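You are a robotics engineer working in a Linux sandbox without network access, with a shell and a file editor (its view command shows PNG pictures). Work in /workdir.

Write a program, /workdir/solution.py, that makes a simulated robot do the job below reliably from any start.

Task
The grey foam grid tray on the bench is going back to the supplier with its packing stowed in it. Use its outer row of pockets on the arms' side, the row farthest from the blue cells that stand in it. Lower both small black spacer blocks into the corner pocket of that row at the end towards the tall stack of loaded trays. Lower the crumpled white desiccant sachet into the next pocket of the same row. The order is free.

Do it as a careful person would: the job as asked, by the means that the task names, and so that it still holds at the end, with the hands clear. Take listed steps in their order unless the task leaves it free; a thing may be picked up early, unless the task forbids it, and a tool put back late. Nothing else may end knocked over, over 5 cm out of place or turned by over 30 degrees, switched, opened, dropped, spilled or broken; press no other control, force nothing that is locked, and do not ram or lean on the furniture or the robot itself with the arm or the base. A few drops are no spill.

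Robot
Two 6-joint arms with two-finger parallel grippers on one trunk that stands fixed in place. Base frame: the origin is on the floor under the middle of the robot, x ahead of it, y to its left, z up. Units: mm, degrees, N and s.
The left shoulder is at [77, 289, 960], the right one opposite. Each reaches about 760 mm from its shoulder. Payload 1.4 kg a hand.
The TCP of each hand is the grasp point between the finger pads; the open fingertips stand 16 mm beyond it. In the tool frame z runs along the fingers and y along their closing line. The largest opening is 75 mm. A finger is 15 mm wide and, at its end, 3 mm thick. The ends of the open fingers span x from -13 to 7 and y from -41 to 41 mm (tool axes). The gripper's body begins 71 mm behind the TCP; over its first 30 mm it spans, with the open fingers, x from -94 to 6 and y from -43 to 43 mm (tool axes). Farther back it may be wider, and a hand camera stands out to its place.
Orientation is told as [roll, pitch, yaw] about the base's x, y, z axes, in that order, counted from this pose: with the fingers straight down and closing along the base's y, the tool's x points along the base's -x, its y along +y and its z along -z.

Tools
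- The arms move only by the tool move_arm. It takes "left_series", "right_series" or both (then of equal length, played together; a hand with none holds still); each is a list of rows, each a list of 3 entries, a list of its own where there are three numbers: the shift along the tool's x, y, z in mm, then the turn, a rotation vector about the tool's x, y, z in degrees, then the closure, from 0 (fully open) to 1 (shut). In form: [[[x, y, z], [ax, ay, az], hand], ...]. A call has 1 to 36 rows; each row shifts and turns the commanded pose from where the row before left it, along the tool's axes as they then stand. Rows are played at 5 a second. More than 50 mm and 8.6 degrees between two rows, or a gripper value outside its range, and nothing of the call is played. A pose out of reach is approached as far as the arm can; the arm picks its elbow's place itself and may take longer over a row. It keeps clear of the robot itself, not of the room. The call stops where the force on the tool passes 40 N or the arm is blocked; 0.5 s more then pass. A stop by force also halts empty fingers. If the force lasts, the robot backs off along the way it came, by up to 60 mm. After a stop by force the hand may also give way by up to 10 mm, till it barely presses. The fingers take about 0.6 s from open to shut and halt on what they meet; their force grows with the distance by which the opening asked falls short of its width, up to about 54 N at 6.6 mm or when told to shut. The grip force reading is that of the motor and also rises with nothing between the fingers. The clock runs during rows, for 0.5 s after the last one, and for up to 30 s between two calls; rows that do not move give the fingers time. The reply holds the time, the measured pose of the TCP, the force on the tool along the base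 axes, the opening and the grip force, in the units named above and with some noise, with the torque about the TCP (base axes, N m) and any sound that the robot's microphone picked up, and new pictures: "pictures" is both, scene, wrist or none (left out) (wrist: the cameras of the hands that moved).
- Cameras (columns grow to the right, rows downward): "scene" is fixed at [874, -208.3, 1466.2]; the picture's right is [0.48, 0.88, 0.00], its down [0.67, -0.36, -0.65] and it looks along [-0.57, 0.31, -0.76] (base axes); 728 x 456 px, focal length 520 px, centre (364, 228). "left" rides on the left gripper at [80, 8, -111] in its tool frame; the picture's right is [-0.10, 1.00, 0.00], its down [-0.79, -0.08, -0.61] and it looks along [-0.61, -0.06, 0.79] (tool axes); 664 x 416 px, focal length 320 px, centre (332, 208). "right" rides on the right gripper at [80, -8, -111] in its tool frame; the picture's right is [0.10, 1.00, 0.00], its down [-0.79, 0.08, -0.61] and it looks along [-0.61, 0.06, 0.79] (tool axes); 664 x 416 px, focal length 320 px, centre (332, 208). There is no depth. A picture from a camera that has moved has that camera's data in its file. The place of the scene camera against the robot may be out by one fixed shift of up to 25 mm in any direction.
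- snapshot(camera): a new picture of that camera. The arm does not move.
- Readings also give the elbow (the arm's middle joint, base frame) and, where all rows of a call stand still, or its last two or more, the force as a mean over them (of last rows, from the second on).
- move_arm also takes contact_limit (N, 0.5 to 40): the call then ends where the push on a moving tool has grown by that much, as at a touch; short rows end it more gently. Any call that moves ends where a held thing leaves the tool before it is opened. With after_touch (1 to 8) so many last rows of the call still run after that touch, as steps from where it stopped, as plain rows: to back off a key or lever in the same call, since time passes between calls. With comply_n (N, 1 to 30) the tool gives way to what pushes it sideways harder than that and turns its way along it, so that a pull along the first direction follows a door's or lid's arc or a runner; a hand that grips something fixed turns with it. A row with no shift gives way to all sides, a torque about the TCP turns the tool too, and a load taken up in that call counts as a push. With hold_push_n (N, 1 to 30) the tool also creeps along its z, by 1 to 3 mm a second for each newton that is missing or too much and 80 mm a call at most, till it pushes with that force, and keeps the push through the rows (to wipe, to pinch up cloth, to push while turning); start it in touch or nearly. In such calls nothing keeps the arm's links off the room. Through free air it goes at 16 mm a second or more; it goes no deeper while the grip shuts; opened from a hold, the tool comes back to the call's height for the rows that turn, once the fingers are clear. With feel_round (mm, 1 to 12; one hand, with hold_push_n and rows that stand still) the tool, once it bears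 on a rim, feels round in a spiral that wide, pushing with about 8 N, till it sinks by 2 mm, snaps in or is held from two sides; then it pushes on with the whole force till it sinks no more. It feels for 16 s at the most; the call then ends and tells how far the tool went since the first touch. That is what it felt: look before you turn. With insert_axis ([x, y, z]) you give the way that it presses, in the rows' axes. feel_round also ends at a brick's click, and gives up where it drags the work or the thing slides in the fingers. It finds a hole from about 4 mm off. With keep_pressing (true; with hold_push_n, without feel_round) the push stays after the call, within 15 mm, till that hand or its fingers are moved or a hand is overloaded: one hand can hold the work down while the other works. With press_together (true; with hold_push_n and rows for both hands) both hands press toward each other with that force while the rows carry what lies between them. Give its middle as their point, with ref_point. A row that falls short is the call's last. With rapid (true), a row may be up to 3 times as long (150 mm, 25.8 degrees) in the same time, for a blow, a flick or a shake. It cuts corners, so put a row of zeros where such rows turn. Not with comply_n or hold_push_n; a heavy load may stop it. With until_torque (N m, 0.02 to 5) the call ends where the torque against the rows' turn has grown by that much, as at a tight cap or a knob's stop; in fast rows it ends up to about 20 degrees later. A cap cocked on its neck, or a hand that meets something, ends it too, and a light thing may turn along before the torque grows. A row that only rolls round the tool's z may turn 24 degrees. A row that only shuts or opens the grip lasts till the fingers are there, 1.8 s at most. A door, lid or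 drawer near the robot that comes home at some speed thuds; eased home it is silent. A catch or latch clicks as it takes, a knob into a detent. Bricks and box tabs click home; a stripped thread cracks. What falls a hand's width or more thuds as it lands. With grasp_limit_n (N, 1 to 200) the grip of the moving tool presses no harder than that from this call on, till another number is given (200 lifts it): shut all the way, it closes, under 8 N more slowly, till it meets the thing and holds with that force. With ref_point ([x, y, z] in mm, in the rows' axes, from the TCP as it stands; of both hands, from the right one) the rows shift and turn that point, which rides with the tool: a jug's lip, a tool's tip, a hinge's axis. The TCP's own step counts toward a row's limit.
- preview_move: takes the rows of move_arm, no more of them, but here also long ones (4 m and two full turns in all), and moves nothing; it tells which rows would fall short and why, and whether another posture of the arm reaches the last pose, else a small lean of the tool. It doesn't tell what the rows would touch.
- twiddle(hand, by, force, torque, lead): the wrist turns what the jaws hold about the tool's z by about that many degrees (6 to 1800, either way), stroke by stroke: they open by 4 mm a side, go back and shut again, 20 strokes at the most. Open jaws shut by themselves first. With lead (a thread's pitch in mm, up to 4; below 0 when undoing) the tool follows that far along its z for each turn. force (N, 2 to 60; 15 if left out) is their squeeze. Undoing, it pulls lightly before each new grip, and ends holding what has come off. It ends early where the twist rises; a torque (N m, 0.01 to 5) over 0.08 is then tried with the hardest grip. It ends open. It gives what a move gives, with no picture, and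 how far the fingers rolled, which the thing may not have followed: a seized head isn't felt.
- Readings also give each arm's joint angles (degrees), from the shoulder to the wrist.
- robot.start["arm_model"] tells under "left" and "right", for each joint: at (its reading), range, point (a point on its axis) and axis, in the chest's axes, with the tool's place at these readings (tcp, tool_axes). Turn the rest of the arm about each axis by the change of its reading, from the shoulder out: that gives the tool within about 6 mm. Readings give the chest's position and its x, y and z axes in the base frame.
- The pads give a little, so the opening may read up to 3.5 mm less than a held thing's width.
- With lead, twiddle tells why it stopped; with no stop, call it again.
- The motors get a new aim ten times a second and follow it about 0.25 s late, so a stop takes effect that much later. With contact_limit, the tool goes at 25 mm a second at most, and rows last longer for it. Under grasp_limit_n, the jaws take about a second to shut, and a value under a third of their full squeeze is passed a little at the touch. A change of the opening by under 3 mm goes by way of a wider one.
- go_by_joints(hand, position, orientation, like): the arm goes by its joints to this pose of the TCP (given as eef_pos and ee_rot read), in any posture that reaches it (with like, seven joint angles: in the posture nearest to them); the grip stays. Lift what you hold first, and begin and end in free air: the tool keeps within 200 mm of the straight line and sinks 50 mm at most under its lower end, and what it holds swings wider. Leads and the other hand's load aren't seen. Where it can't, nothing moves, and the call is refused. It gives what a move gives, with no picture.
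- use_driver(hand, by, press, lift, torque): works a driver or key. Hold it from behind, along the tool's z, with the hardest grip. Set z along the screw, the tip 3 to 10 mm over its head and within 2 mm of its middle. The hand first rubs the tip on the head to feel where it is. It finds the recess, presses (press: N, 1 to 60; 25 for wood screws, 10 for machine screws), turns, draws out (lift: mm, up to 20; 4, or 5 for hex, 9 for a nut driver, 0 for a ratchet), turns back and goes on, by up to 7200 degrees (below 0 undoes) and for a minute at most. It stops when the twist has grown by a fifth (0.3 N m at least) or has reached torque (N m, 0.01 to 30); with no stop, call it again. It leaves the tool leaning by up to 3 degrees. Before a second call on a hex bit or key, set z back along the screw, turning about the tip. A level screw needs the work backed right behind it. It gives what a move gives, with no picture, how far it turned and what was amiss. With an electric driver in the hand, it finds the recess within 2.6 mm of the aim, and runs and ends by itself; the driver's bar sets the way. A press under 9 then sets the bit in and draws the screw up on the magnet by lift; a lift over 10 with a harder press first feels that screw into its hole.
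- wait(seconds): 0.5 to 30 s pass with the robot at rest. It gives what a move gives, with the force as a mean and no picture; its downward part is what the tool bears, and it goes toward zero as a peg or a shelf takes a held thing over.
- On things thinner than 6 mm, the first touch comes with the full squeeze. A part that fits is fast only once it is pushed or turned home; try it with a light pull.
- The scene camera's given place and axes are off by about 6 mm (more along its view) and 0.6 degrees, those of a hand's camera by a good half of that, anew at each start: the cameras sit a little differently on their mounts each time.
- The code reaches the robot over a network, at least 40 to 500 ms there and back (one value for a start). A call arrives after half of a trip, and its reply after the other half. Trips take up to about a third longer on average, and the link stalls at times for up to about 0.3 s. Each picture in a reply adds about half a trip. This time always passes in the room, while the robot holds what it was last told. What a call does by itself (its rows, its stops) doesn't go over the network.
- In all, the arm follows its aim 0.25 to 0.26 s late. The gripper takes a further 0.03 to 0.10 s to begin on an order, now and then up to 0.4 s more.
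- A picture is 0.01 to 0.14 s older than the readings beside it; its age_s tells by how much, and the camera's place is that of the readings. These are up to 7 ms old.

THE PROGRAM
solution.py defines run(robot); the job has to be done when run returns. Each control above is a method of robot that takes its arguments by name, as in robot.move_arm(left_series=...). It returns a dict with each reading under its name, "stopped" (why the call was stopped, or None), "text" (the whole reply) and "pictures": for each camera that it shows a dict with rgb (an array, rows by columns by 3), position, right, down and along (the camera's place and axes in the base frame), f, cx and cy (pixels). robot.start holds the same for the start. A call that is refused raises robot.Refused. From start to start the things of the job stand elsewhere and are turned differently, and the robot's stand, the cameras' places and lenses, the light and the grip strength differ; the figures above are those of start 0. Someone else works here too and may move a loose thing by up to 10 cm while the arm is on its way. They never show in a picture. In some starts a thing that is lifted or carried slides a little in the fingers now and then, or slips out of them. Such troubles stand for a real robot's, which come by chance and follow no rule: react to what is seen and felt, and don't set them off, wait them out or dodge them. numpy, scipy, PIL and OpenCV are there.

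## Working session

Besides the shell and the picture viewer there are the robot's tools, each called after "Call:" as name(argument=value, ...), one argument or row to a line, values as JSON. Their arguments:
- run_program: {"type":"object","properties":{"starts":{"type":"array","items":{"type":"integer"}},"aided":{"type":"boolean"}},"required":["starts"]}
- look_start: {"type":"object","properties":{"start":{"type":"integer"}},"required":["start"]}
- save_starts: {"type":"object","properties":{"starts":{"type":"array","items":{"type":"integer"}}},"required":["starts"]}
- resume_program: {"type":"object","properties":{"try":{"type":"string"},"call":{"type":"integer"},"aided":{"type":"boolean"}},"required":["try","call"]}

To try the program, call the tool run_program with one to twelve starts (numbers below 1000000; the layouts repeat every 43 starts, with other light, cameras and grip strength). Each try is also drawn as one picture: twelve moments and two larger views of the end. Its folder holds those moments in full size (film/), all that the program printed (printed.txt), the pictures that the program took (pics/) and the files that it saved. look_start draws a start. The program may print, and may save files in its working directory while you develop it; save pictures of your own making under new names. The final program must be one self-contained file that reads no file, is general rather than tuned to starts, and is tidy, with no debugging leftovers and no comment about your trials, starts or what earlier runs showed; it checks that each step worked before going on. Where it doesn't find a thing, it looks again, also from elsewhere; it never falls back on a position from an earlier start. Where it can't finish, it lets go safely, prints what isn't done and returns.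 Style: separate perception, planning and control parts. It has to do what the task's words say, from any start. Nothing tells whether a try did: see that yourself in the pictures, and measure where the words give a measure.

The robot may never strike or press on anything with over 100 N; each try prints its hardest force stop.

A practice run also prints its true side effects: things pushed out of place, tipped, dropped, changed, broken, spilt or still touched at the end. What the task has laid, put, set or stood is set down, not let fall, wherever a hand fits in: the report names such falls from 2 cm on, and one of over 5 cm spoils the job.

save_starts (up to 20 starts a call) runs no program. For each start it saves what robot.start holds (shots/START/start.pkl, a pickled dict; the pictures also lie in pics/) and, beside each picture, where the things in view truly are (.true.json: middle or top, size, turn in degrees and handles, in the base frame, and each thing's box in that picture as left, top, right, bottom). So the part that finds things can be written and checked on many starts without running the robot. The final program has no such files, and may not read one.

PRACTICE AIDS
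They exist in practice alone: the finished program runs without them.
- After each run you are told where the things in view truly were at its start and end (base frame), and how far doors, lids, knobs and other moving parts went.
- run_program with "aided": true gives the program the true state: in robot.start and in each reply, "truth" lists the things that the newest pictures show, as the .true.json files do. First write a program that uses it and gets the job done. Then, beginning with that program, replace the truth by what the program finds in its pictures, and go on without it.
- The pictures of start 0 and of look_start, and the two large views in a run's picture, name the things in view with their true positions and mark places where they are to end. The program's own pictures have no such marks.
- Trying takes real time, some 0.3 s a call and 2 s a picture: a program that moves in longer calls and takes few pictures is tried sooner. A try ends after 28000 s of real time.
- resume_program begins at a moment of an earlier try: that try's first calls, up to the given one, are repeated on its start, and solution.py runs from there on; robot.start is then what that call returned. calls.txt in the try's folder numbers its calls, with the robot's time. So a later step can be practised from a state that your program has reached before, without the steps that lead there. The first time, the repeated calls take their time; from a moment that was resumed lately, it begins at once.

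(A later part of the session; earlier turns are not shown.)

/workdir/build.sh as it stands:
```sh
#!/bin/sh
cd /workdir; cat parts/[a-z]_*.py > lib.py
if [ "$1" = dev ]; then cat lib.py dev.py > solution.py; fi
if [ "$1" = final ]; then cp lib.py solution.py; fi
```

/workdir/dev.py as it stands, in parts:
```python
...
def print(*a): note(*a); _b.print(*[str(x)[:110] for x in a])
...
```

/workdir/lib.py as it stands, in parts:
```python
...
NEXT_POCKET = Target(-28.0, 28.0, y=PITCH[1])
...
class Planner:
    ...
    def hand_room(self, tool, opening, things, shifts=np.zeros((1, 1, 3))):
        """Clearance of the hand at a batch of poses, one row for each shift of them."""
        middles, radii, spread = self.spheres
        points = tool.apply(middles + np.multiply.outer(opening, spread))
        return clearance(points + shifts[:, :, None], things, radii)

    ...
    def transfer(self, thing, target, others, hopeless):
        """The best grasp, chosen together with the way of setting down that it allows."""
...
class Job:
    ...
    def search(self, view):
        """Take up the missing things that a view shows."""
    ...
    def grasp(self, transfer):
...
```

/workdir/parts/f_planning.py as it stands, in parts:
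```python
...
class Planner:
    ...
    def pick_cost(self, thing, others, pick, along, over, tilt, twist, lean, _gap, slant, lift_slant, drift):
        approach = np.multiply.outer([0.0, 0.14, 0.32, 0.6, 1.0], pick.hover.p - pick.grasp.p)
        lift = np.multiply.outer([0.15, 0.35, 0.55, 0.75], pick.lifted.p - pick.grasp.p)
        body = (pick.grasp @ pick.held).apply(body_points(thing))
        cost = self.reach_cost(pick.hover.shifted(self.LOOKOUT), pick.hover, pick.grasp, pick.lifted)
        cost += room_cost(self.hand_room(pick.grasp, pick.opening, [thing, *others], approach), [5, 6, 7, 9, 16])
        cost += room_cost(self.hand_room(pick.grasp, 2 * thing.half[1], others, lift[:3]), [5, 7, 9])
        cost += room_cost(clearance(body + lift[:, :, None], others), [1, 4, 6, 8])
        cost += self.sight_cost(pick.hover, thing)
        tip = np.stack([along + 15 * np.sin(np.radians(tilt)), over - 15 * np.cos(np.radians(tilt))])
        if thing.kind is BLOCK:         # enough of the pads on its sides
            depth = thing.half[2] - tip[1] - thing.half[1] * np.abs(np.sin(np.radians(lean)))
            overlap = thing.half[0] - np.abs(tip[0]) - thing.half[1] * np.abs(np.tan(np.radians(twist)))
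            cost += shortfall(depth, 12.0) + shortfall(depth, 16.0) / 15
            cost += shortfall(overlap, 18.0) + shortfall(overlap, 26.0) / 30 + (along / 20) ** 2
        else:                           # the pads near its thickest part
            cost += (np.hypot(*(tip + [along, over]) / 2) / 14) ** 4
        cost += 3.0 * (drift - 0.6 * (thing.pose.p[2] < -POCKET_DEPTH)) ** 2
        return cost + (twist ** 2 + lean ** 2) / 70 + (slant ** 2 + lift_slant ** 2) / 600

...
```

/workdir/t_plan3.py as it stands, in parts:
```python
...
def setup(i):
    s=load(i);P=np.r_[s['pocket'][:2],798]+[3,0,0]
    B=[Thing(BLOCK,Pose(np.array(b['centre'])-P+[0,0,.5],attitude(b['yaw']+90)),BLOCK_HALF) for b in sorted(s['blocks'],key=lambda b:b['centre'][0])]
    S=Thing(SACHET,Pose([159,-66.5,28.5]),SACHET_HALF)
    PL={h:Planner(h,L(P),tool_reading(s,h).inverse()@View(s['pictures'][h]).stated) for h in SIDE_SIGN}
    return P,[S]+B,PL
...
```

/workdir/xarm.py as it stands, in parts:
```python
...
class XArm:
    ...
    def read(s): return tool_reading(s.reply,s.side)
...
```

```bash
cd /workdir; cut -c1-230 runs/022_start68/log.txt | sed -n 1,70p | grep -v "fix"; python3 lv.py 022_start68 5 6 9 10 11 13; grep -v "slide\|fix\|travel" runs/022_start47/log.txt | cut -c1-150 | sed -n 1,32p
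```

```text
   travel r to  arch () miss [-1.9 -0.9  0.3] op 75.0 t 5.0
   travel l to  arch () miss [-1.1  0.1 -1.1] op 75.0 t 7.3
   travel r to  arch () miss [ 0.4  1.1 -1.8] op 75.0 t 11.9
TRAY 2 [433.6 241.9 798. ]
   travel r to [-142.2 -209.3  160.8] arch (0,) miss [-1.6  1.7 -2.1] op 75.0 t 15.5
   look 0 right
   found ['desicc [159.  -66.5  28.5] yaw 0 up 1.0 half [25.  47.5] q 0.96'] 0.0s
   found ['spacer [  27.  -281.2  -84.8] yaw 36 up 1.0 half [17.5 13.5] q 0.99', 'spacer [ -67.7 -296.8  -84.2] yaw 34 up 1.0 half [17.5 13.5] q 0.96'] 1.1s
   travel r to [ -71.  -296.4   64.8] arch (0,) miss [ 1.4  1.3 -1.3] op 75.0 t 19.8
   look 1 right
   refind spacer [ -66.4 -298.4  -85. ] yaw 34 up 1.0 half [17.5 13.5] q 0.88 moved [ 1.4 -1.6 -0.8]
   travel r to [   7.8 -281.5   59.9] arch (0,) miss [-1.5  0.6 -4.7] op 75.0 t 22.7
   look 2 right
   refind spacer [  26.5 -283.9  -83.7] yaw 36 up 1.0 half [17.5 13.5] q 0.81 moved [-0.5 -2.7  1. ]
PLAN ('left', 'desicc [159.  -66.5  28.5] yaw 0 up 1.0 half [25.  47.5] q 0.96', 4.3, -54.0) [-6. 19. 32. -0.  0. 13.  7. -0.  0. -1.  0.  1. -1. -1.  0.] 0.7s
   travel r to [-205.5 -688.8  229.1] arch (0,) miss [ 1.7 -1.4  0.3] op 75.0 t 28.6
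   travel l to [112.7 -66.  211.2] arch (0,) miss [ 0.3  0.5 -1.8] op 75.0 t 32.5
   look 3 left
   slide l  to [112.4 -66.5 133. ] miss [-1.6  0.8 -3.7  0.   0.   0.1] lag [-0.8  1.1 -3. ] F [-4.1  1.3 -2.8] op 75.0 t 40.5
   look 4 left
   close desicc [159.  -66.5  28.5] yaw 0 up 1.0 half [25.  47.5] q 0.96 moved [0. 0. 0.]
   slide l  to [133.9 -66.5  87.9] miss [ 0.2  0.2 -1.1 -0.  -0.2  0.1] lag [ 0.6 -2.1  5.3] F [ 0.6 -0.5  1.8] op 75.0 t 46.9
   look 5 left
   close desicc [159.  -66.5  28.5] yaw 0 up 1.0 half [25.  47.5] q 0.96 moved [0. 0. 0.]
   slide l  to [140.4 -66.5  74.4] miss [-1.7  0.4 -0.3  0.1  0.4  0.1] lag [-3.8 -1.   1.8] F [-5.4  1.6  0.4] op 75.0 t 49.4
   slide l  to [153.4 -66.5  47.3] miss [-0.2 -0.2  0.5  0.   0.1 -0. ] lag [-4.3 -1.5  2.7] F [-5.8  1.5  1. ] op 75.0 t 53.2
   shut 22.3 13.9
      STOP stopped in row 4 (left hand): the held thing left the tool; the commanded pose is now the measured one F [0.8, 0.0, 1.3] op 0.0 at [156.3 -67.6  76. ]
Setback: stopped in row 4 (left hand): the held thing left the tool; the commanded pose is now the measured one
      STOP stopped in row 1 (left hand): the held thing left the tool; the commanded pose is now the measured one F [0.2, -0.7, 0.4] op 0.0 at [156.5 -67.8  76.2]
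Setback: stopped in row 1 (left hand): the held thing left the tool; the commanded pose is now the measured one
   slide l  to [153.4 -64.6  94.3] miss [-2.7  1.6 -5.7  0.2  0.8 -0.1] lag [ -2.2   0.4 -10.3] F [ 0.5 -0.7 -1.4] op 0.0 t 69.4
   travel l to [ 59.8 -26.2 172.3] arch (0,) miss [ 0.4 -0.9 -2.2] op 74.8 t 72.4
   look 6 left
   found ['desicc [159.  -66.5  28.5] yaw 0 up 1.0 half [25.  47.5] q 1.04'] 0.0s
PLAN ('left', 'desicc [159.  -66.5  28.5] yaw 0 up 1.0 half [25.  47.5] q 1.04', 4.5, -54.0) [-6. 17. 31.  0.  0. 13.  2.  0.  0.  6. -0. -0. -1. -1.  1.] 0.7s
   travel l to [105.8 -66.3 212.7] arch (0,) miss [-1.1  0.3  4.4] op 74.8 t 76.3
   look 7 left
   slide l  to [106.9 -66.6 128.2] miss [-1.5 -0.   2.4 -0.1 -0.5 -0. ] lag [-1.2  1.9 -3.6] F [ 4.7 -1.5  0.8] op 74.8 t 84.1
   look 8 left
   close desicc [159.  -66.5  28.5] yaw 0 up 1.0 half [25.  47.5] q 1.04 moved [0. 0. 0.]
   slide l  to [131.  -66.6  84.4] miss [-0.5 -0.4 -1.  -0.1  0.2 -0.3] lag [-4.  -1.   2.2] F [-9.1  2.4 -0.6] op 74.8 t 90.4
   look 9 left
   close desicc [159.  -66.5  28.5] yaw 0 up 1.0 half [25.  47.5] q 1.04 moved [0. 0. 0.]
   slide l  to [138.3 -66.5  71.3] miss [ 0.1  0.1  1.4 -0.1  0.2 -0.2] lag [-3.9 -1.   3.8] F [-8.9  1.2 -1.1] op 74.8 t 93.0
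   slide l  to [152.8 -66.5  45. ] miss [ 0.8 -0.9 -0.2 -0.1  0.1 -0.1] lag [-2.9 -1.   3.5] F [-5.2  0.7  0.3] op 74.8 t 96.9
   shut 24.1 14.0
   slide l  to [152.8 -63.1  92. ] miss [-1.3 -0.7 -0.4 -0.1  0.2 -0.1] lag [ -2.8  -1.4 -13.3] F [-8.1  0.5 -3.1] op 23.0 t 106.6
   place [  3.5 124.6  -5.1] [ 0.1  1.6 -0.1]
   travel l to [ -3.  126.   99.7] arch (0,) miss [-0.7  1.3  0.1] op 22.8 t 110.7
   look 10 left
   in hand [0. 0. 0. 0. 0. 0.] q 0.00
   place [  3.5 124.6  -5.1] [ 0.1  1.6 -0.1]
   slide l  to [ -2.3 124.6  93.6] miss [-0.9 -0.8  1.7 -0.5 -0.4 -0.2] lag [-1.7  2.1 -2.1] F [6.9 1.8 0.9] op 22.7 t 113.0
   slide l  to [ -2.3 124.6  11.6] miss [ 1.2  0.9  3.2 -0.3 -0.4 -0. ] lag [ 2.2 -0.1 10.1] F [-3.6 -1.9  7.2] op 22.4 t 125.1
   open 57.0 57.4
   slide l  to [ -2.3 124.6  93.6] miss [-0.8  0.2  0.7  0.  -0.1 -0. ] lag [-1.6  0.6 -6.5] F [-0.9  0.5 -4.8] op 57.4 t 132.6
   travel l to [-17.3 129.2 131.1] arch (0,) miss [-1.3  0.8 -1.8] op 75.0 t 135.4
TRAY 4 [435.  117.7 798. ]
   look 0 right
   found ['desicc [159.  -66.5  28.5] yaw 0 up 1.0 half [25.  47.5] q 0.55'] 0.0s
   found ['spacer [ -95.1 -252.5  -83.6] yaw -32 up 1.0 half [17.5 13.5] q 1.00', 'spacer [  63.4 -179.9  -84. ] yaw -42 up 1.0 half [17.5 13.5] q 0.9
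   look 1 right
   refind spacer [  65.3 -179.5  -83. ] yaw -42 up 1.0 half [17.5 13.5] q 0.99 moved [1.9 0.4 1. ]
   look 2 right
   refind spacer [ -94.4 -252.5  -82.4] yaw -32 up 1.0 half [17.5 13.5] q 0.90 moved [0.7 0.1 1.2]
   look 3 scene
   found ['desicc [159.  -66.5  28.5] yaw 0 up 1.0 half [25.  47.5] q 0.73'] 0.0s
   look 4 left
   refind desicc [159.  -66.5  28.5] yaw 0 up 1.0 half [25.  47.5] q 0.65 moved [0. 0. 0.]
PLAN ('left', 'desicc [159.  -66.5  28.5] yaw 0 up 1.0 half [25.  47.5] q 0.65', 4.5, -54.0) [-5. 11. 41.  0. -0. 13.  5.  0.  0. -4.  0.  0. -1.  0. 
   look 5 left
   look 6 left
   close desicc [159.  -66.5  28.5] yaw 0 up 1.0 half [25.  47.5] q 0.65 moved [0. 0. 0.]
   look 7 left
   close desicc [159.  -66.5  28.5] yaw 0 up 1.0 half [25.  47.5] q 0.65 moved [0. 0. 0.]
   shut 34.6 12.5
   place [ -2.9 124.6  -6.5] [ 0.1  0.  -0.1]
   look 8 left
   in hand [0. 0. 0. 0. 0. 0.] q 0.00
   place [ -2.9 124.6  -6.5] [ 0.1  0.  -0.1]
   open 57.0 56.7
   look 9 left
   refind NONE desicc [ -2.2 122.9  -6.5] yaw -0 up 1.0 half [25.  47.5] q 0.00 moved None
   look 10 scene
   refind desicc [ -2.2 122.9  -6.5] yaw -0 up 1.0 half [25.  47.5] q 0.73 moved [0. 0. 0.]
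PLAN ('left', 'spacer [ -94.4 -252.5  -82.4] yaw -32 up 1.0 half [17.5 13.5] q 0.90', 1.2, -54.0) [-5. 13. 15. -0. -0. 14. -2. -1.  1. 39. -1.  1. -6.
   look 11 left
   look 12 left
   refind spacer [ -91.6 -253.1  -81.2] yaw -32 up 1.0 half [17.5 13.5] q 1.00 moved [ 2.8 -0.7  1.2]
```

View /workdir/v/a.png

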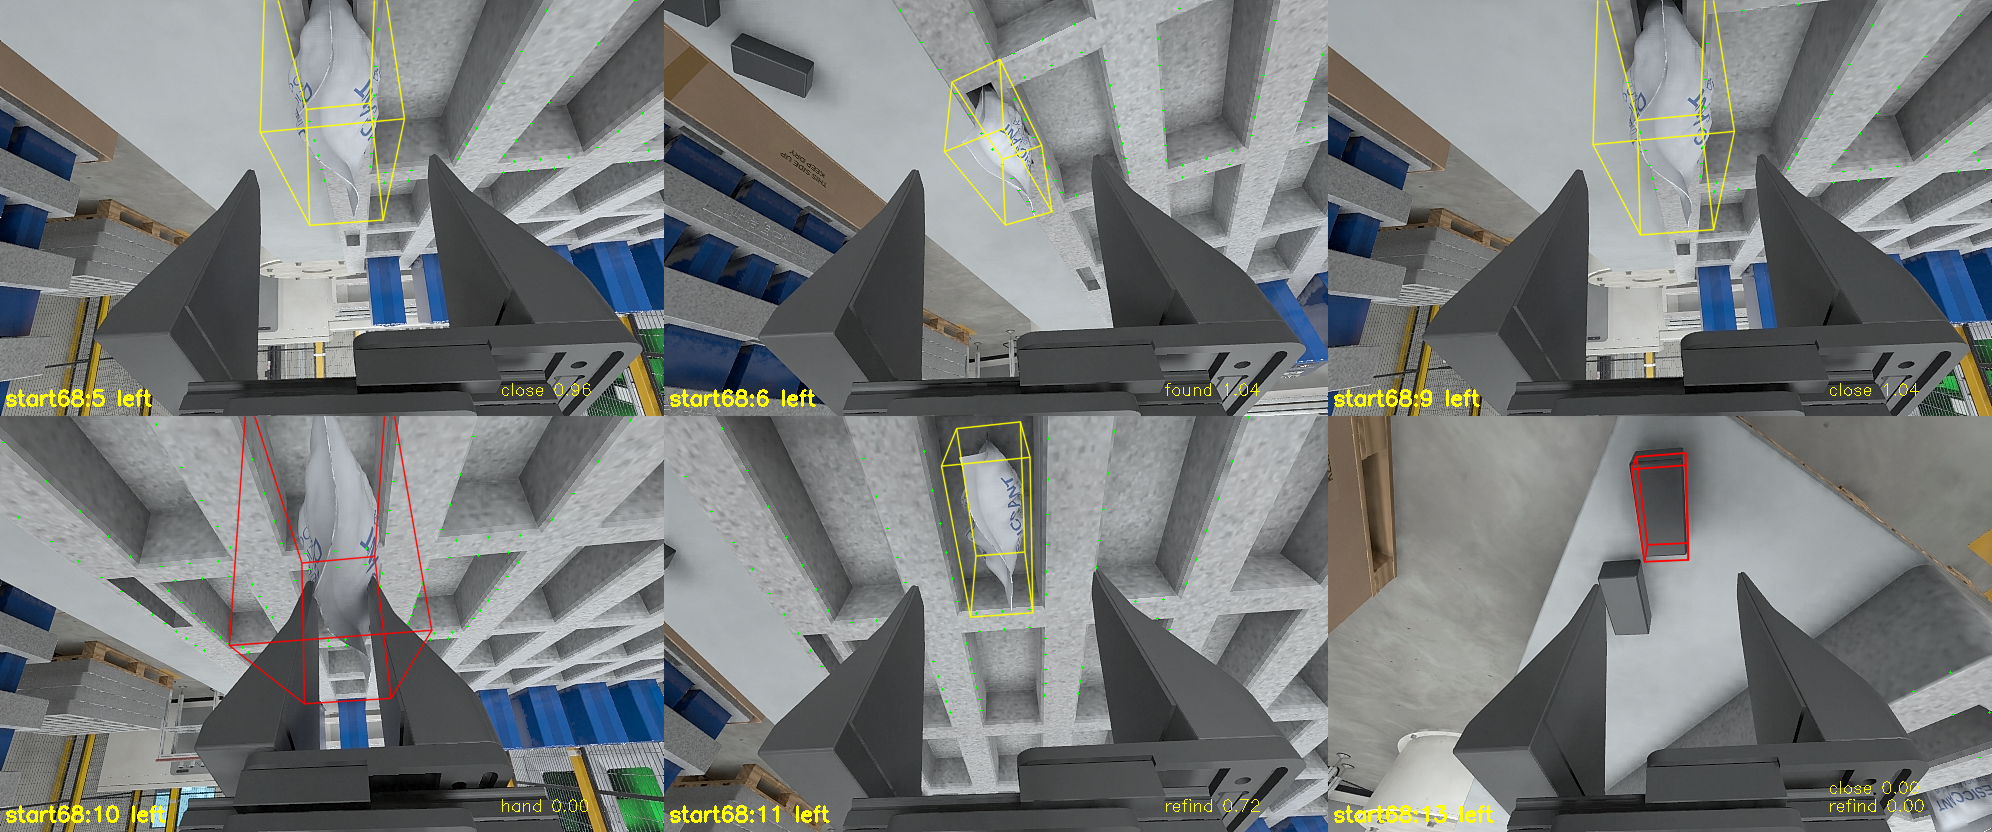

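```bash
cd /workdir; cat > t_sgrip.py <<'E'
import glob,re,numpy as np
np.set_printoptions(suppress=True,linewidth=200,precision=1)
rows=[]
for f in sorted(glob.glob('runs/01[678]_*/log.txt')+glob.glob('runs/02*/log.txt')):
    L=[re.sub(r' +',' ',l.strip()) for l in open(f)]
    for i,l in enumerate(L):
        if l.startswith('shut'):
            pl=[x for x in L[:i] if x.startswith('PLAN')][-1]
            if 'desicc' not in pl: continue
            v=[float(x) for x in re.findall(r'-?\d+\.?\d*',pl[pl.rfind(') ['):])]
            ops=[]
            for x in L[i+1:]:
                if x.startswith(('open','Setback')): break
                m=re.search(r' op (\d+\.\d)',x)
                if m: ops.append(float(m.group(1)))
            last=[x for x in L[:i] if x.startswith('slide')][-1]
            miss=[float(x) for x in re.findall(r'-?\d+\.?\d*',last[last.find('miss'):])][:3]
            rows.append((float(l.split()[1]),f[5:-8],pl[7],v[:3],float(l.split()[2]),ops[0],ops[-1],miss))
for r in sorted(rows): print(*r)
E
python3 t_sgrip.py
```

```text
16.7 017_start28 l [-11.0, 15.0, 64.0] 13.4 16.2 15.7 [0.3, 0.3, -0.2]
19.1 020_start56 r [-19.0, 11.0, 81.0] 14.3 17.4 17.4 [-0.4, 0.1, -0.1]
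21.4 016_start11 r [-23.0, 12.0, 88.0] 13.9 15.9 15.9 [0.7, -0.7, -0.5]
21.4 020_start48 r [-19.0, 17.0, 70.0] 10.8 17.2 16.8 [1.0, 0.1, -0.7]
22.3 020_start54 r [-25.0, 12.0, 83.0] 14.5 20.2 20.2 [-0.6, -0.6, 0.4]
22.3 022_start68 l [-6.0, 19.0, 32.0] 13.9 0.0 0.0 [-0.2, -0.2, 0.5]
23.0 022_start71 l [-13.0, 12.0, 63.0] 13.8 21.8 21.6 [-0.7, -0.6, -1.1]
24.1 022_start68 l [-6.0, 17.0, 31.0] 14.0 23.0 22.4 [0.8, -0.9, -0.2]
24.6 016_start9 r [-21.0, 15.0, 65.0] 15.4 21.3 19.9 [1.1, -1.0, -0.7]
25.8 020_start52 r [-20.0, 14.0, 68.0] 12.1 23.5 23.5 [-0.7, -0.2, 0.4]
25.9 017_start27 r [-18.0, 18.0, 65.0] 13.4 24.6 24.6 [0.9, -1.3, 0.2]
25.9 020_start70 r [-17.0, 17.0, 64.0] 13.7 24.8 24.8 [0.5, -0.8, 0.7]
26.0 021_start57 l [-7.0, 16.0, 46.0] 15.3 24.6 22.8 [-0.5, -0.7, 0.9]
26.4 022_start65 r [-14.0, 12.0, 60.0] 15.0 25.2 22.9 [-1.4, -0.3, -0.7]
27.0 021_start49 l [-10.0, 16.0, 53.0] 15.2 25.9 25.7 [-0.4, 0.7, 2.1]
27.2 020_start44 r [-17.0, 16.0, 64.0] 15.5 26.9 26.9 [0.8, 0.8, 0.0]
27.4 017_start6 l [-10.0, 15.0, 55.0] 15.5 26.9 26.6 [-0.4, -0.1, 0.7]
28.4 016_start8 l [-4.0, 15.0, 40.0] 15.1 28.1 28.1 [-0.5, 0.9, -0.3]
28.5 021_start55 l [-8.0, 15.0, 43.0] 15.2 27.9 24.2 [1.0, -1.2, 0.5]
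28.7 022_start72 l [-7.0, 16.0, 42.0] 13.3 27.7 27.7 [0.7, 0.4, -0.4]
28.8 017_start23 l [-12.0, 12.0, 62.0] 14.7 28.3 28.3 [-0.4, -0.3, 0.5]
28.8 021_start62 l [-7.0, 15.0, 45.0] 13.7 27.9 27.9 [-0.1, 0.6, -0.0]
29.4 021_start47 r [-5.0, 17.0, 54.0] 12.8 28.1 26.8 [0.4, 0.2, -0.4]
29.4 021_start51 l [-6.0, 16.0, 41.0] 13.9 29.1 27.5 [1.4, -0.7, 0.4]
29.5 018_start40 l [-11.0, 12.0, 59.0] 15.3 29.3 29.3 [1.1, -0.3, 0.1]
29.5 022_start60 l [-5.0, 14.0, 43.0] 15.0 29.4 29.4 [-0.9, -0.8, -0.2]
29.6 021_start58 l [-10.0, 13.0, 47.0] 13.4 28.7 28.4 [0.6, -0.8, 0.0]
29.7 016_start14 l [-8.0, 13.0, 45.0] 11.5 29.7 29.4 [0.7, 0.6, 1.2]
29.7 020_start59 l [-9.0, 16.0, 65.0] 14.2 28.1 28.1 [-0.2, 0.5, -0.5]
29.8 016_start15 l [-9.0, 15.0, 48.0] 14.2 28.9 28.8 [1.1, 0.3, -0.2]
29.8 017_start0 l [-12.0, 12.0, 61.0] 13.0 26.6 24.6 [-0.6, -1.0, -0.1]
29.8 020_start45 r [-12.0, 13.0, 59.0] 14.4 29.4 29.4 [-0.2, 0.3, -0.6]
29.8 020_start46 r [-16.0, 16.0, 63.0] 14.3 27.9 27.0 [-1.0, 0.6, 0.8]
30.2 016_start19 l [-9.0, 13.0, 44.0] 14.7 29.4 29.4 [0.5, 0.5, 0.1]
30.2 017_start29 l [-5.0, 15.0, 40.0] 15.0 29.3 29.3 [1.4, -1.0, -1.5]
30.4 016_start17 r [-10.0, 14.0, 63.0] 13.9 29.6 29.4 [0.7, 0.2, 0.2]
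30.4 016_start21 l [-6.0, 12.0, 40.0] 14.2 30.0 28.6 [0.7, -0.2, -2.5]
30.4 018_start30 r [-11.0, 13.0, 62.0] 14.1 29.6 29.6 [0.5, -0.7, 1.2]
30.8 017_start25 l [-6.0, 17.0, 33.0] 13.9 30.1 29.9 [0.5, 1.0, -0.7]
30.8 018_start34 r [-11.0, 14.0, 63.0] 11.1 27.9 27.8 [-1.2, 0.8, 0.1]
30.8 018_start35 l [-6.0, 16.0, 46.0] 12.7 28.3 28.3 [-0.7, 0.8, -0.8]
30.8 018_start37 l [-4.0, 15.0, 44.0] 12.3 28.7 28.3 [1.7, 0.3, 1.4]
30.8 021_start59 l [-12.0, 12.0, 64.0] 14.4 29.4 29.4 [0.5, -0.5, 0.8]
31.0 020_start50 r [-9.0, 12.0, 59.0] 13.9 30.2 30.2 [-1.0, 2.0, -0.8]
31.1 017_start26 r [-18.0, 15.0, 63.0] 11.5 27.8 27.8 [-0.5, 0.8, 1.2]
31.1 018_start36 l [-10.0, 12.0, 47.0] 13.2 28.6 27.6 [1.9, -1.4, 1.0]
31.2 016_start10 r [-9.0, 12.0, 62.0] 13.5 30.4 30.4 [-0.5, -0.8, -2.2]
31.3 018_start33 r [-11.0, 14.0, 63.0] 12.2 29.4 29.2 [0.9, -0.9, 0.4]
31.5 021_start43 l [-11.0, 12.0, 61.0] 11.8 27.5 27.4 [0.8, -1.9, 0.1]
31.6 016_start17 l [-5.0, 14.0, 38.0] 13.4 31.2 31.2 [-1.3, 1.5, -4.2]
31.7 022_start64 l [-6.0, 13.0, 43.0] 13.4 29.4 29.0 [-1.4, 0.4, -0.2]
32.0 018_start31 l [-11.0, 14.0, 56.0] 11.2 29.2 28.9 [-1.3, 0.9, -0.4]
32.0 018_start38 l [-12.0, 12.0, 58.0] 11.3 29.8 29.8 [0.3, -0.9, 0.3]
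32.1 022_start66 l [-11.0, 13.0, 61.0] 12.6 29.5 29.5 [-1.1, -0.6, 0.1]
32.2 016_start20 r [-9.0, 14.0, 62.0] 11.8 29.7 29.4 [0.2, 0.2, -0.0]
32.2 017_start4 l [-5.0, 15.0, 42.0] 14.3 28.7 27.0 [-1.1, -0.8, 0.9]
32.4 018_start41 l [-6.0, 15.0, 42.0] 10.3 30.3 30.3 [1.4, 1.5, 0.0]
32.5 018_start39 l [-9.0, 14.0, 58.0] 13.7 29.0 28.8 [0.4, 0.7, -0.4]
32.5 020_start42 l [-5.0, 15.0, 49.0] 13.1 29.4 29.4 [-0.6, 1.1, -1.4]
32.5 021_start53 l [-10.0, 12.0, 59.0] 11.9 28.9 28.8 [0.0, 0.4, -0.9]
32.6 017_start24 l [-10.0, 14.0, 53.0] 11.6 29.1 29.1 [1.1, -1.2, 0.0]
32.6 022_start69 r [-15.0, 16.0, 64.0] 13.4 29.5 29.5 [-0.6, 0.6, 0.5]
32.6 022_start74 l [-12.0, 12.0, 59.0] 13.3 29.1 29.1 [-0.6, 0.4, 1.9]
32.8 016_start18 l [-12.0, 13.0, 55.0] 11.8 29.2 28.8 [1.0, -1.0, 0.3]
32.8 018_start32 l [-12.0, 12.0, 61.0] 13.3 30.0 30.0 [-0.8, -0.5, -0.0]
32.8 021_start61 l [-13.0, 11.0, 48.0] 13.2 29.9 29.6 [0.8, 1.0, -0.4]
33.0 017_start2 r [-12.0, 11.0, 60.0] 10.6 29.8 29.8 [-0.8, -0.0, 0.9]
33.0 022_start67 l [-9.0, 14.0, 47.0] 14.6 29.7 29.0 [1.5, 0.8, 1.3]
33.3 022_start73 r [-11.0, 13.0, 62.0] 12.0 29.6 29.2 [-0.6, -0.2, -0.2]
33.9 020_start63 r [-13.0, 11.0, 60.0] 10.5 29.9 29.7 [-0.1, -0.6, -0.2]
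34.2 017_start22 r [-10.0, 13.0, 62.0] 9.5 30.0 30.0 [-0.3, -0.9, -1.2]
34.6 016_start12 l [-7.0, 13.0, 43.0] 11.2 30.1 30.1 [-0.5, 0.1, -3.6]
34.6 022_start47 l [-5.0, 11.0, 41.0] 12.5 30.7 30.7 [1.7, -0.4, -0.1]
34.8 021_start60 l [-11.0, 9.0, 40.0] 12.4 30.7 30.4 [0.5, -0.2, 0.6]
```

```bash
cd /workdir; cat t_plan3.py common.py; cat t_terms.py | head -40; grep -n -B12 -A3 "did not get round the desic" runs/0*/log.txt | grep -v fix | cut -c1-220 | tail -30
```

```text
from lib import *
from common import load
import sys,time
np.set_printoptions(suppress=True,linewidth=200,precision=0)
class L:
    def __init__(s,p): s.p=p
    def tray_pose(s): return Pose([*s.p[:2],798])
def setup(i):
    s=load(i);P=np.r_[s['pocket'][:2],798]+[3,0,0]
    B=[Thing(BLOCK,Pose(np.array(b['centre'])-P+[0,0,.5],attitude(b['yaw']+90)),BLOCK_HALF) for b in sorted(s['blocks'],key=lambda b:b['centre'][0])]
    S=Thing(SACHET,Pose([159,-66.5,28.5]),SACHET_HALF)
    PL={h:Planner(h,L(P),tool_reading(s,h).inverse()@View(s['pictures'][h]).stated) for h in SIDE_SIGN}
    return P,[S]+B,PL
if __name__=='__main__':
  for i in (map(int,sys.argv[2:]) if sys.argv[2:] else range(int(sys.argv[1]),43,2)):
    P,things,PL=setup(i); out='%2d %s'%(i,P[:2]); t0=time.time(); det=''
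    for n in range(6):
        t=next_transfer(PL,things,[])
        if t is None: break
        k=min(things,key=lambda x:np.linalg.norm(x.pose.p-t.thing.pose.p))
        x,y,yaw=t.variables[9:12]
        tag='S' if k.kind is SACHET else 'rim' if t.target is SIDE_RIM else 'far' if t.target is FAR_END else 'near'
        out+=' | %s %s %.0f'%(tag,t.side[0],t.cost)
        if t.cost>11: det+='\n        %s %s %s'%(tag,k.pose.p[:2],t.variables.round()+0)
        k.pose=Pose([x,t.target.y+y,t.target.floor+k.half[2]],attitude(yaw))
    print(out,'OK' if all(k.stowed() for k in things) else 'STUCK','%.0fs'%(time.time()-t0),det,flush=True)
import json,pickle,glob,numpy as np,cv2
def load(i):
    s=pickle.load(open(f'/workdir/shots/{i}/start.pkl','rb'))
    th={}
    for c in ['scene','left','right']:
        for t in json.load(open(f'/workdir/shots/{i}/pics/000_{c}.true.json'))['things']:
            th[(t['name'],tuple(t.get('centre',t.get('top'))))]=t
    T=list(th.values())
    s['pocket']=np.array([t['top'] for t in T if 'eighth' in t['name']][0])
    s['blocks']=[t for t in T if 'block' in t['name']]
    s['sachet']=[t for t in T if 'sachet' in t['name']][0]
    return s
def proj(p,P):
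    d=np.asarray(P,float)-p['position']
    z=d@p['along']
    return np.stack([p['cx']+p['f']*(d@p['right'])/z,p['cy']+p['f']*(d@p['down'])/z],-1)
def rect(p,z,x0,x1,y0,y1,res=1.0):
    X,Y=np.meshgrid(np.arange(x0,x1,res),np.arange(y0,y1,res),indexing='ij')
    uv=proj(p,np.stack([X,Y,np.full_like(X,z)],-1)).astype(np.float32)
    return cv2.remap(p['rgb'],uv[...,0],uv[...,1],cv2.INTER_CUBIC)
from t_plan3 import *
np.set_printoptions(precision=1)
def terms(t,others,pl):
    v=t.variables[:,None]; thing=t.thing; pick=pl.pick(thing,*v[:9])
    along, over, tilt, twist, lean, gap, slant, lift_slant, drift=v[:9]
    approach = np.multiply.outer([0.0, 0.14, 0.32, 0.6, 1.0], pick.hover.p - pick.grasp.p)
    lift = np.multiply.outer([0.15, 0.35, 0.55, 0.75], pick.lifted.p - pick.grasp.p)
    body = (pick.grasp @ pick.held).apply(body_points(thing))
    print('   reach',pl.reach_cost(pick.hover.shifted(pl.LOOKOUT), pick.hover, pick.grasp, pick.lifted),
      'appr',room_cost(pl.hand_room(pick.grasp, pick.opening, [thing, *others], approach), [5, 6, 7, 9, 16]),
      'lift hand',pl.hand_room(pick.grasp, 2 * thing.half[1], others, lift[:3]).ravel(),
      'lift body',clearance(body + lift[:, :, None], others).ravel(), room_cost(clearance(body + lift[:, :, None], others), [1, 4, 6, 8]),
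      'tw',(twist ** 2 + lean ** 2) / 70,'pick',pl.pick_cost(thing,others,pick,*v[:9]),'place',pl.place_cost(thing,pick.held,t.target,others,*v[9:]))
for i in map(int,sys.argv[1:]):
    P,things,PL=setup(i); t=next_transfer(PL,things,[]); print(i,t.cost,t.variables.round())
    terms(t,[o for o in things if o is not t.known],PL[t.side])
runs/019_start25/log.txt:331:Setback: the fingers did not get round the desiccant sachet
runs/019_start25/log.txt-332-   slide l  to [-35.9 150.2  96.9] miss [-0.9 -0.1 -1.6  0.1  0.2  0.3] lag [-3.  -2.1 -8. ] F [-0.4 -1.2 -1.9] op 66.9 t 580.1
runs/019_start25/log.txt-333-   travel l to [-31.2 113.1 125.6] arch (0,) miss [-2.3  1.3 -4.1] op 75.0 t 583.0
--
runs/019_start25/log.txt-340-   look 62 left
runs/019_start25/log.txt-341-   slide l  to [-35.9 150.2  96.9] miss [-0.  -0.4  0.1 -0.3  0.  -0.2] lag [-0.9 -1.1  0.1] F [-3.5 -1.9 -0.5] op 66.9 t 594.4
runs/019_start25/log.txt-343-   look 63 left
runs/019_start25/log.txt-344-   close desicc [-14.  112.6  -6.5] yaw 0 up 0.9 half [25.  47.5] q 0.83 moved [0. 0. 0.]
runs/019_start25/log.txt-345-   slide l  to [-25.4 133.5  51. ] miss [ 1.5 -1.   0.6 -0.   0.2 -0.2] lag [1.8 0.8 5. ] F [-0.6  0.1  1.8] op 66.9 t 600.4
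runs/019_start25/log.txt-347-   look 64 left
runs/019_start25/log.txt-348-   close desicc [-14.  112.6  -6.5] yaw 0 up 0.9 half [25.  47.5] q 0.83 moved [0. 0. 0.]
runs/019_start25/log.txt-349-   slide l  to [-22.2 128.5  37.2] miss [ 0.2  0.6 -0.3 -0.1  0.   0.3] lag [2.3 1.5 4.6] F [-0.5  0.6  1.9] op 66.9 t 602.9
runs/019_start25/log.txt-350-   slide l  to [-15.9 118.5   9.6] miss [-1.6  2.1  7.6  0.   0.1  0.1] lag [ 0.9  2.3 12.4] F [-1.8  1.8  5.2] op 66.9 t 606.6
runs/019_start25/log.txt:351:Setback: the fingers did not get round the desiccant sachet
runs/019_start25/log.txt-352-   slide l  to [-35.9 150.2  96.9] miss [-0.1 -0.5 -1.1  0.2  0.1  0.1] lag [-2.  -1.7 -7.6] F [-1.2 -2.  -2. ] op 66.9 t 612.5
runs/019_start25/log.txt-353-   travel l to [-30.4 112.1 124.4] arch (0,) miss [-1.5  0.3 -5.3] op 75.0 t 615.3
--
runs/019_start25/log.txt-360-   look 66 left
runs/019_start25/log.txt-361-   slide l  to [-39.5 150.   96.5] miss [ 0.1  0.1 -0.8 -0.2 -0.2 -0. ] lag [ 0.9 -0.4  3.7] F [-0.6 -0.6  2.3] op 68.1 t 625.0
runs/019_start25/log.txt-363-   look 67 left
runs/019_start25/log.txt-364-   close desicc [-14.  112.6  -6.5] yaw 0 up 0.9 half [25.  47.5] q 0.78 moved [0. 0. 0.]
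runs/019_start25/log.txt-365-   slide l  to [-27.5 133.4  50.9] miss [ 0.7 -0.8  0.1  0.2  0.   0.3] lag [1.9 0.5 4.2] F [-1.1  0.3  1.2] op 68.1 t 631.2
runs/019_start25/log.txt-367-   look 68 left
runs/019_start25/log.txt-368-   close desicc [-14.  112.6  -6.5] yaw 0 up 0.9 half [25.  47.5] q 0.78 moved [0. 0. 0.]
runs/019_start25/log.txt-369-   slide l  to [-23.9 128.5  37.2] miss [ 0.1 -0.4  0.3  0.3 -0.1 -0.2] lag [2.1 0.2 4.5] F [0.4 0.  1.2] op 68.1 t 633.7
runs/019_start25/log.txt-370-   slide l  to [-16.7 118.5   9.8] miss [-2.5  2.1  7.1 -0.1  0.4  0.3] lag [-0.2  2.7 12.2] F [-2.4  1.4  6.1] op 68.1 t 637.6
runs/019_start25/log.txt:371:Setback: the fingers did not get round the desiccant sachet
runs/019_start25/log.txt-372-   slide l  to [-39.5 150.   96.5] miss [-0.7  0.9 -0.7  0.3  0.1  0. ] lag [-2.7 -0.7 -7.4] F [ 3.4  1.1 -1.4] op 68.1 t 643.3
runs/019_start25/log.txt-373-   travel l to [-205.   210.7  233.3] arch (0,) miss [-0.5 -3.2  1.7] op 68.1 t 646.0
runs/019_start25/log.txt-374-All stowed.
```

```bash
cd /workdir; cat > t_splan.py <<'E'
from t_plan3 import *
import lib
np.set_printoptions(precision=1)
R=[]
for i in range(int(sys.argv[1]),43,2):
    P,things,PL=setup(i)
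    opts=[(pl.transfer(things[0],NEXT_POCKET,things[1:],80),pl) for pl in PL.values()]
    t,pl=min(opts,key=lambda o:o[0].cost); v=t.variables
    pick=pl.pick(t.thing,*v[:9,None]); approach=np.multiply.outer([0.0,0.14,0.32],pick.hover.p-pick.grasp.p)
    room=pl.hand_room(pick.grasp,pick.opening,things,approach).ravel()
    mid=v[1]-7.5*np.cos(np.radians(v[2])),v[0]+7.5*np.sin(np.radians(v[2]))
    print('%2d'%i,P[:2],t.side[0],'%.1f'%t.cost,v[:3].round(),'mid z %.1f x %.1f'%mid,'room',room,'place',v[9:].round()+0,flush=True)
E
export OMP_NUM_THREADS=1; (python3 t_splan.py 0 > /tmp/a0 &  python3 t_splan.py 1 > /tmp/a1; wait); sort -n /tmp/a0 /tmp/a1
```

```text
 0 [486.  35.] l 4.8 [-11.  13.  59.] mid z 8.7 x -4.9 room [12.4 12.3 12.4] place [ 2.  0. -1. -2. -2.  2.]
 1 [607. -37.] r 9.3 [-19.  16.  64.] mid z 12.9 x -12.0 room [4.4 7.6 9.5] place [-12.   0.   1.  -1.   2.  -2.]
 2 [519.  13.] r 4.9 [-12.  12.  56.] mid z 7.9 x -6.3 room [12.4 12.4 12.4] place [ 1.  0.  2. -1.  1.  6.]
 3 [581.  13.] r 21.5 [-19.  15.  66.] mid z 11.5 x -11.9 room [4.5 5.6 7.6] place [-9.  0.  0.  0.  2.  7.]
 4 [436. 114.] l 4.5 [-7. 11. 41.] mid z 5.3 x -2.4 room [12.5 12.5 12.5] place [-4.  0. -1.  0.  0.  3.]
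 5 [595.  13.] r 24.3 [-19.  16.  68.] mid z 12.9 x -12.1 room [4.6 6.8 8.3] place [-3.  2.  2.  1.  0.  0.]
 6 [536. 174.] l 4.8 [-13.  12.  58.] mid z 8.4 x -6.2 room [12.5 12.5 12.5] place [5. 0. 0. 1. 0. 3.]
 7 [511.  13.] r 4.8 [-12.  12.  59.] mid z 8.2 x -6.0 room [12.4 12.4 12.4] place [ 2.  0.  0. -2. -1.  3.]
 8 [486. 217.] l 4.6 [-6. 14. 41.] mid z 8.6 x -1.3 room [12.5 12.4 12.4] place [ 5.  1.  1. -2.  1.  3.]
 9 [587.  13.] r 9.3 [-20.  16.  64.] mid z 12.8 x -13.4 room [ 4.9  8.2 10.4] place [-11.   0.  -1.   3.   0.   6.]
10 [486.  64.] l 4.9 [-7. 14. 59.] mid z 9.8 x -1.0 room [10.  12.5 12.5] place [-2.  0.  0. -2.  1. -2.]
11 [609.  63.] r 37.3 [-24.  12.  83.] mid z 11.3 x -16.6 room [3.7 5.  6. ] place [-10.   1.   9.  -2.  -2.   6.]
12 [486. 159.] l 4.7 [-3. 14. 45.] mid z 9.0 x 1.8 room [12.4 12.4 12.4] place [ 3.  0. -1.  2. -1.  4.]
13 [621.  13.] r 37.3 [-20.  18.  76.] mid z 16.1 x -12.7 room [3.7 5.3 6.1] place [-7.  0.  3.  1. -1.  9.]
14 [486. 136.] l 4.6 [-7. 12. 46.] mid z 6.4 x -2.0 room [12.3 12.5 12.5] place [5. 0. 1. 1. 0. 5.]
15 [486. 135.] l 4.7 [-11.  13.  60.] mid z 9.3 x -4.6 room [12.2 12.5 12.5] place [-2.  0.  0.  0. -1.  1.]
16 [536.  76.] l 4.9 [-12.  13.  63.] mid z 9.1 x -5.4 room [ 5.2 11.5 12.4] place [-6.  0.  1.  0.  0. -1.]
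17 [436. 121.] l 4.7 [-4. 17. 40.] mid z 10.9 x 0.7 room [12.5 12.5 12.5] place [12.  0.  0. -1.  1.  2.]
18 [486. 123.] l 4.6 [-8. 14. 46.] mid z 9.2 x -2.5 room [12.4 12.4 12.4] place [10.  0. -1. -3.  0.  0.]
19 [486. 162.] l 4.6 [-7. 13. 42.] mid z 7.2 x -2.0 room [12.4 12.4 12.4] place [-8.  0.  1.  0.  0.  0.]
20 [567. -37.] r 4.9 [-12.  13.  62.] mid z 9.3 x -5.5 room [ 7.5 12.5 12.5] place [-10.   0.   0.  -2.   0.  -1.]
21 [436. 125.] l 4.8 [-4. 15. 37.] mid z 9.1 x 0.9 room [12.5 12.5 12.5] place [ 5.  0. -1.  2.  1.  9.]
22 [535.  13.] r 4.8 [-7. 13. 63.] mid z 9.6 x -0.5 room [ 5.9 10.7 12.5] place [-6.  0.  1.  0.  0.  4.]
23 [536. 100.] l 4.7 [-12.  11.  61.] mid z 7.6 x -5.5 room [ 7.8 12.4 12.4] place [ 1.  0.  0. -1. -1.  0.]
24 [456.  63.] l 4.8 [-11.  14.  49.] mid z 9.4 x -5.1 room [12.4 12.4 12.5] place [-1.  0.  0. -2.  1.  4.]
25 [436. 239.] l 4.4 [-4. 17. 34.] mid z 10.8 x 0.3 room [12.4 12.4 12.4] place [-10.   0.  -1.   0.  -1.   1.]
26 [595. -37.] r 6.9 [-16.  13.  63.] mid z 9.9 x -9.6 room [ 4.6 10.  12.2] place [-11.   0.  -2.   2.   3.   8.]
27 [607. -37.] r 21.4 [-20.  13.  65.] mid z 9.8 x -12.8 room [4.7 5.5 7.8] place [-11.   0.   0.   3.   1.  -3.]
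28 [534.  63.] l 5.5 [-13.  13.  63.] mid z 9.9 x -6.1 room [ 5.1 10.9 12.3] place [ 5.  1.  1. -3.  0. -3.]
29 [436. 108.] l 4.6 [-6. 16. 45.] mid z 10.5 x -0.5 room [12.5 12.5 12.5] place [-10.   0.   0.  -2.   0.   2.]
30 [553.  13.] r 4.8 [-11.  13.  63.] mid z 9.2 x -4.6 room [ 4.7 11.2 12.4] place [-8.  0.  1.  2.  0.  2.]
31 [536. 144.] l 4.7 [-11.  12.  58.] mid z 8.2 x -4.9 room [12.4 12.4 12.4] place [-4.  0.  1.  0.  0.  2.]
32 [486.  37.] l 4.7 [-11.  12.  60.] mid z 8.3 x -4.2 room [12.4 12.4 12.4] place [2. 0. 0. 1. 0. 1.]
33 [536.  51.] r 5.2 [-11.  13.  63.] mid z 10.0 x -4.4 room [ 5.3 11.4 12.4] place [-8.  1.  2.  4.  1.  4.]
34 [556.  13.] r 5.0 [-10.  14.  63.] mid z 10.6 x -3.8 room [ 4.9 11.2 12.4] place [-9.  0.  1.  1. -2.  1.]
35 [436. 101.] l 4.6 [-4. 16. 40.] mid z 10.1 x 1.1 room [12.5 12.5 12.5] place [-1.  0.  0. -3.  0.  2.]
36 [486. 140.] l 4.7 [-8. 11. 47.] mid z 5.5 x -2.8 room [11.1 12.4 12.4] place [-3.  0. -1.  0.  0.  3.]
37 [436. 104.] l 4.6 [-5. 16. 41.] mid z 10.7 x 0.1 room [12.5 12.5 12.5] place [-9.  0.  0. -1. -1.  2.]
38 [536. 140.] l 4.8 [-11.  14.  56.] mid z 9.5 x -4.8 room [12.4 12.4 12.4] place [-9.  1.  0. -3.  2.  0.]
39 [536. 146.] l 4.8 [-12.  12.  57.] mid z 7.7 x -6.0 room [12.5 12.5 12.5] place [-9.  1.  2. -1.  0. -2.]
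40 [536. 144.] l 4.8 [-12.  12.  55.] mid z 8.1 x -5.9 room [12.4 12.4 12.4] place [-1.  0.  0. -1. -1. -1.]
41 [486. 174.] l 4.8 [-7. 14. 47.] mid z 8.4 x -1.8 room [12.5 12.5 12.5] place [-9.  0.  0. -1. -1.  4.]
42 [486. 105.] l 4.7 [-8. 15. 48.] mid z 9.8 x -2.5 room [12.5 12.5 12.5] place [ 3.  0.  0. -3.  1.  0.]
```

```bash
cd /workdir; python3 - <<'E'
p='parts/f_planning.py'; s=open(p).read()
old="""        else:                           # the pads near its thickest part
            cost += (np.hypot(*(tip + [along, over]) / 2) / 14) ** 4
"""
new="""        else:                           # the pads near its thickest part, not on the tapering top
            pads = (tip + [along, over]) / 2
            cost += (np.hypot(*pads) / 14) ** 4 + (pads[1] / 8) ** 2
"""
assert old in s
open(p,'w').write(s.replace(old,new))
E
./build.sh; export OMP_NUM_THREADS=1; (python3 t_splan.py 0 > /tmp/a0 &  python3 t_splan.py 1 > /tmp/a1; wait); sort -n /tmp/a0 /tmp/a1
```

```text
 0 [486.  35.] l 5.0 [-13.   7.  58.] mid z 2.7 x -6.4 room [10.5 12.4 12.4] place [ 1.  0.  0. -5.  0.  2.]
 1 [607. -37.] r 22.7 [-20.  10.  65.] mid z 6.9 x -13.4 room [4.5 6.3 8.4] place [-5. -1. -3. -3.  2.  1.]
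 2 [519.  13.] r 5.2 [-12.   8.  59.] mid z 4.4 x -5.8 room [10.9 12.4 12.4] place [ 3.  0.  1. -3. -1.  6.]
 3 [581.  13.] r 9.2 [-19.  13.  63.] mid z 10.1 x -11.8 room [ 4.5 10.5 11.6] place [-10.   0.   0.   4.   1.   2.]
 4 [436. 114.] l 4.7 [-8.  9. 38.] mid z 2.7 x -3.5 room [12.5 12.5 12.5] place [ 4.  0.  1. -1.  0. -3.]
 5 [595.  13.] r 25.4 [-22.  12.  67.] mid z 9.1 x -15.0 room [4.5 6.7 8.2] place [-11.   0.  -1.   4.   2.   7.]
 6 [536. 174.] l 5.3 [-11.  10.  50.] mid z 5.3 x -5.6 room [11.1 12.5 12.4] place [-8.  0.  1.  2.  0.  1.]
 7 [511.  13.] r 5.2 [-15.   8.  55.] mid z 4.2 x -9.3 room [12.4 12.4 12.4] place [-6.  0.  1. -2.  0.  4.]
 8 [486. 217.] l 4.6 [-5.  8. 38.] mid z 2.1 x -0.8 room [12.4 12.4 12.4] place [-3.  0.  1. -1.  0.  0.]
 9 [587.  13.] r 24.0 [-20.  13.  66.] mid z 10.1 x -13.3 room [4.3 6.  8.4] place [-10.  -1.  -1.   0.   0.   6.]
10 [486.  64.] l 5.3 [-16.   8.  52.] mid z 3.9 x -10.1 room [12.4 12.4 12.4] place [ 9.  0.  2. -3. -1.  4.]
11 [609.  63.] r 40.0 [-23.  13.  83.] mid z 11.7 x -15.8 room [3.7 5.  6.3] place [-8.  1.  6. -4.  2.  6.]
12 [486. 159.] l 5.0 [-8. 10. 43.] mid z 4.3 x -2.8 room [12.4 12.4 12.4] place [10.  0.  1. -1. -1.  7.]
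13 [621.  13.] r 43.2 [-20.  17.  76.] mid z 15.7 x -13.2 room [3.2 5.  5.6] place [ 2. -2.  3. -6.  6. 13.]
14 [486. 136.] l 4.9 [-8.  8. 45.] mid z 2.6 x -2.5 room [ 9.2 12.5 12.5] place [-5.  0. -1. -2. -1.  6.]
15 [486. 135.] l 4.9 [-9.  8. 45.] mid z 3.0 x -3.7 room [10.2 12.4 12.4] place [ 1.  0.  0. -2.  0.  4.]
16 [536.  76.] l 5.7 [-15.   9.  61.] mid z 5.5 x -8.6 room [ 4.9 10.2 12.5] place [ 3.  1.  3. -3.  1.  2.]
17 [436. 121.] l 4.6 [-9.  8. 37.] mid z 2.4 x -4.6 room [12.4 12.4 12.4] place [ 0.  0. -1. -1.  0.  1.]
18 [486. 123.] l 5.1 [-16.   8.  50.] mid z 3.1 x -10.3 room [12.4 12.4 12.4] place [ 3.  0.  0. -2.  0.  2.]
19 [486. 162.] l 4.9 [-7.  9. 42.] mid z 3.1 x -2.2 room [11.5 12.4 12.4] place [-9.  0. -3.  1.  1.  0.]
20 [567. -37.] r 5.0 [-13.   7.  60.] mid z 3.5 x -6.8 room [ 7.6 12.4 12.4] place [-9.  0.  0. -4.  0. -2.]
21 [436. 125.] l 4.7 [-8.  9. 38.] mid z 2.9 x -3.5 room [12.4 12.4 12.4] place [2. 0. 0. 0. 0. 3.]
22 [535.  13.] r 5.6 [-14.  10.  58.] mid z 5.9 x -7.5 room [12.5 12.5 12.5] place [-12.   1.   0.   2.   1.  -4.]
23 [536. 100.] l 5.3 [-14.   9.  60.] mid z 4.8 x -7.2 room [ 9.2 12.4 12.4] place [-10.   0.   2.  -2.  -1.  -1.]
24 [456.  63.] l 5.1 [-12.  10.  46.] mid z 4.6 x -6.1 room [12.  12.4 12.4] place [-5.  0.  1.  1.  0. -2.]
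25 [436. 239.] l 4.6 [-5.  8. 35.] mid z 2.0 x -0.9 room [12.5 12.5 12.5] place [-8.  0. -1. -1.  0.  3.]
26 [595. -37.] r 8.1 [-18.  10.  62.] mid z 6.6 x -11.7 room [ 4.8 12.1 12.1] place [-8. -3. -4.  2. -2.  0.]
27 [607. -37.] r 11.3 [-21.  14.  63.] mid z 10.6 x -14.7 room [ 4.5  8.1 10.1] place [-1.  1. -3.  3.  3.  1.]
28 [534.  63.] l 5.9 [-16.   8.  61.] mid z 4.5 x -9.0 room [ 4.8 11.4 12.4] place [-5.  0.  1. -4.  0.  0.]
29 [436. 108.] l 4.7 [-7.  9. 38.] mid z 3.3 x -2.1 room [12.5 12.5 12.5] place [-5.  0. -1.  0. -1.  1.]
30 [553.  13.] r 5.8 [-14.  10.  61.] mid z 6.0 x -7.3 room [ 6.4 12.4 12.4] place [-9.  0.  1.  3. -1. -1.]
31 [536. 144.] l 5.1 [-12.   9.  54.] mid z 4.2 x -5.7 room [10.7 12.4 12.4] place [-5.  0.  1. -3.  1.  2.]
32 [486.  37.] l 5.3 [-15.   8.  57.] mid z 4.2 x -8.2 room [12.5 12.5 12.5] place [ 2.  1.  2. -3.  0.  7.]
33 [536.  51.] r 6.4 [-14.  10.  62.] mid z 6.9 x -7.8 room [ 4.9 12.4 12.4] place [-11.   0.   1.   5.  -1.   6.]
34 [556.  13.] r 5.9 [-12.  10.  62.] mid z 6.2 x -5.7 room [ 4.7 10.6 12.4] place [-7.  1.  2.  4.  0.  2.]
35 [436. 101.] l 4.9 [-6.  8. 41.] mid z 2.8 x -1.2 room [12.2 12.5 12.5] place [ 5.  0.  0. -2. -1.  6.]
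36 [486. 140.] l 5.3 [-9.  9. 46.] mid z 4.0 x -4.0 room [10.5 12.5 12.5] place [ 0.  1.  3. -1.  0.  8.]
37 [436. 104.] l 4.8 [-8. 10. 40.] mid z 4.1 x -2.8 room [12.4 12.4 12.4] place [-2.  0.  0.  0.  1. -1.]
38 [536. 140.] l 5.1 [-13.   9.  57.] mid z 4.5 x -6.9 room [12.4 12.4 12.4] place [-5.  0.  2. -3.  0. -1.]
39 [536. 146.] l 5.0 [-12.   8.  56.] mid z 3.9 x -6.2 room [11.8 12.5 12.5] place [-1.  0.  0. -3.  0.  1.]
40 [536. 144.] l 5.4 [-12.   8.  54.] mid z 3.3 x -6.1 room [10.7 12.3 12.3] place [ 4.  0.  1. -3.  0.  0.]
41 [486. 174.] l 4.7 [-8.  9. 40.] mid z 3.0 x -3.1 room [12.5 12.5 12.5] place [-4.  0.  0.  1.  0.  2.]
42 [486. 105.] l 5.0 [-13.   8.  55.] mid z 4.1 x -6.9 room [12.  12.5 12.5] place [-11.   0.   0.  -3.   0.  -1.]
```

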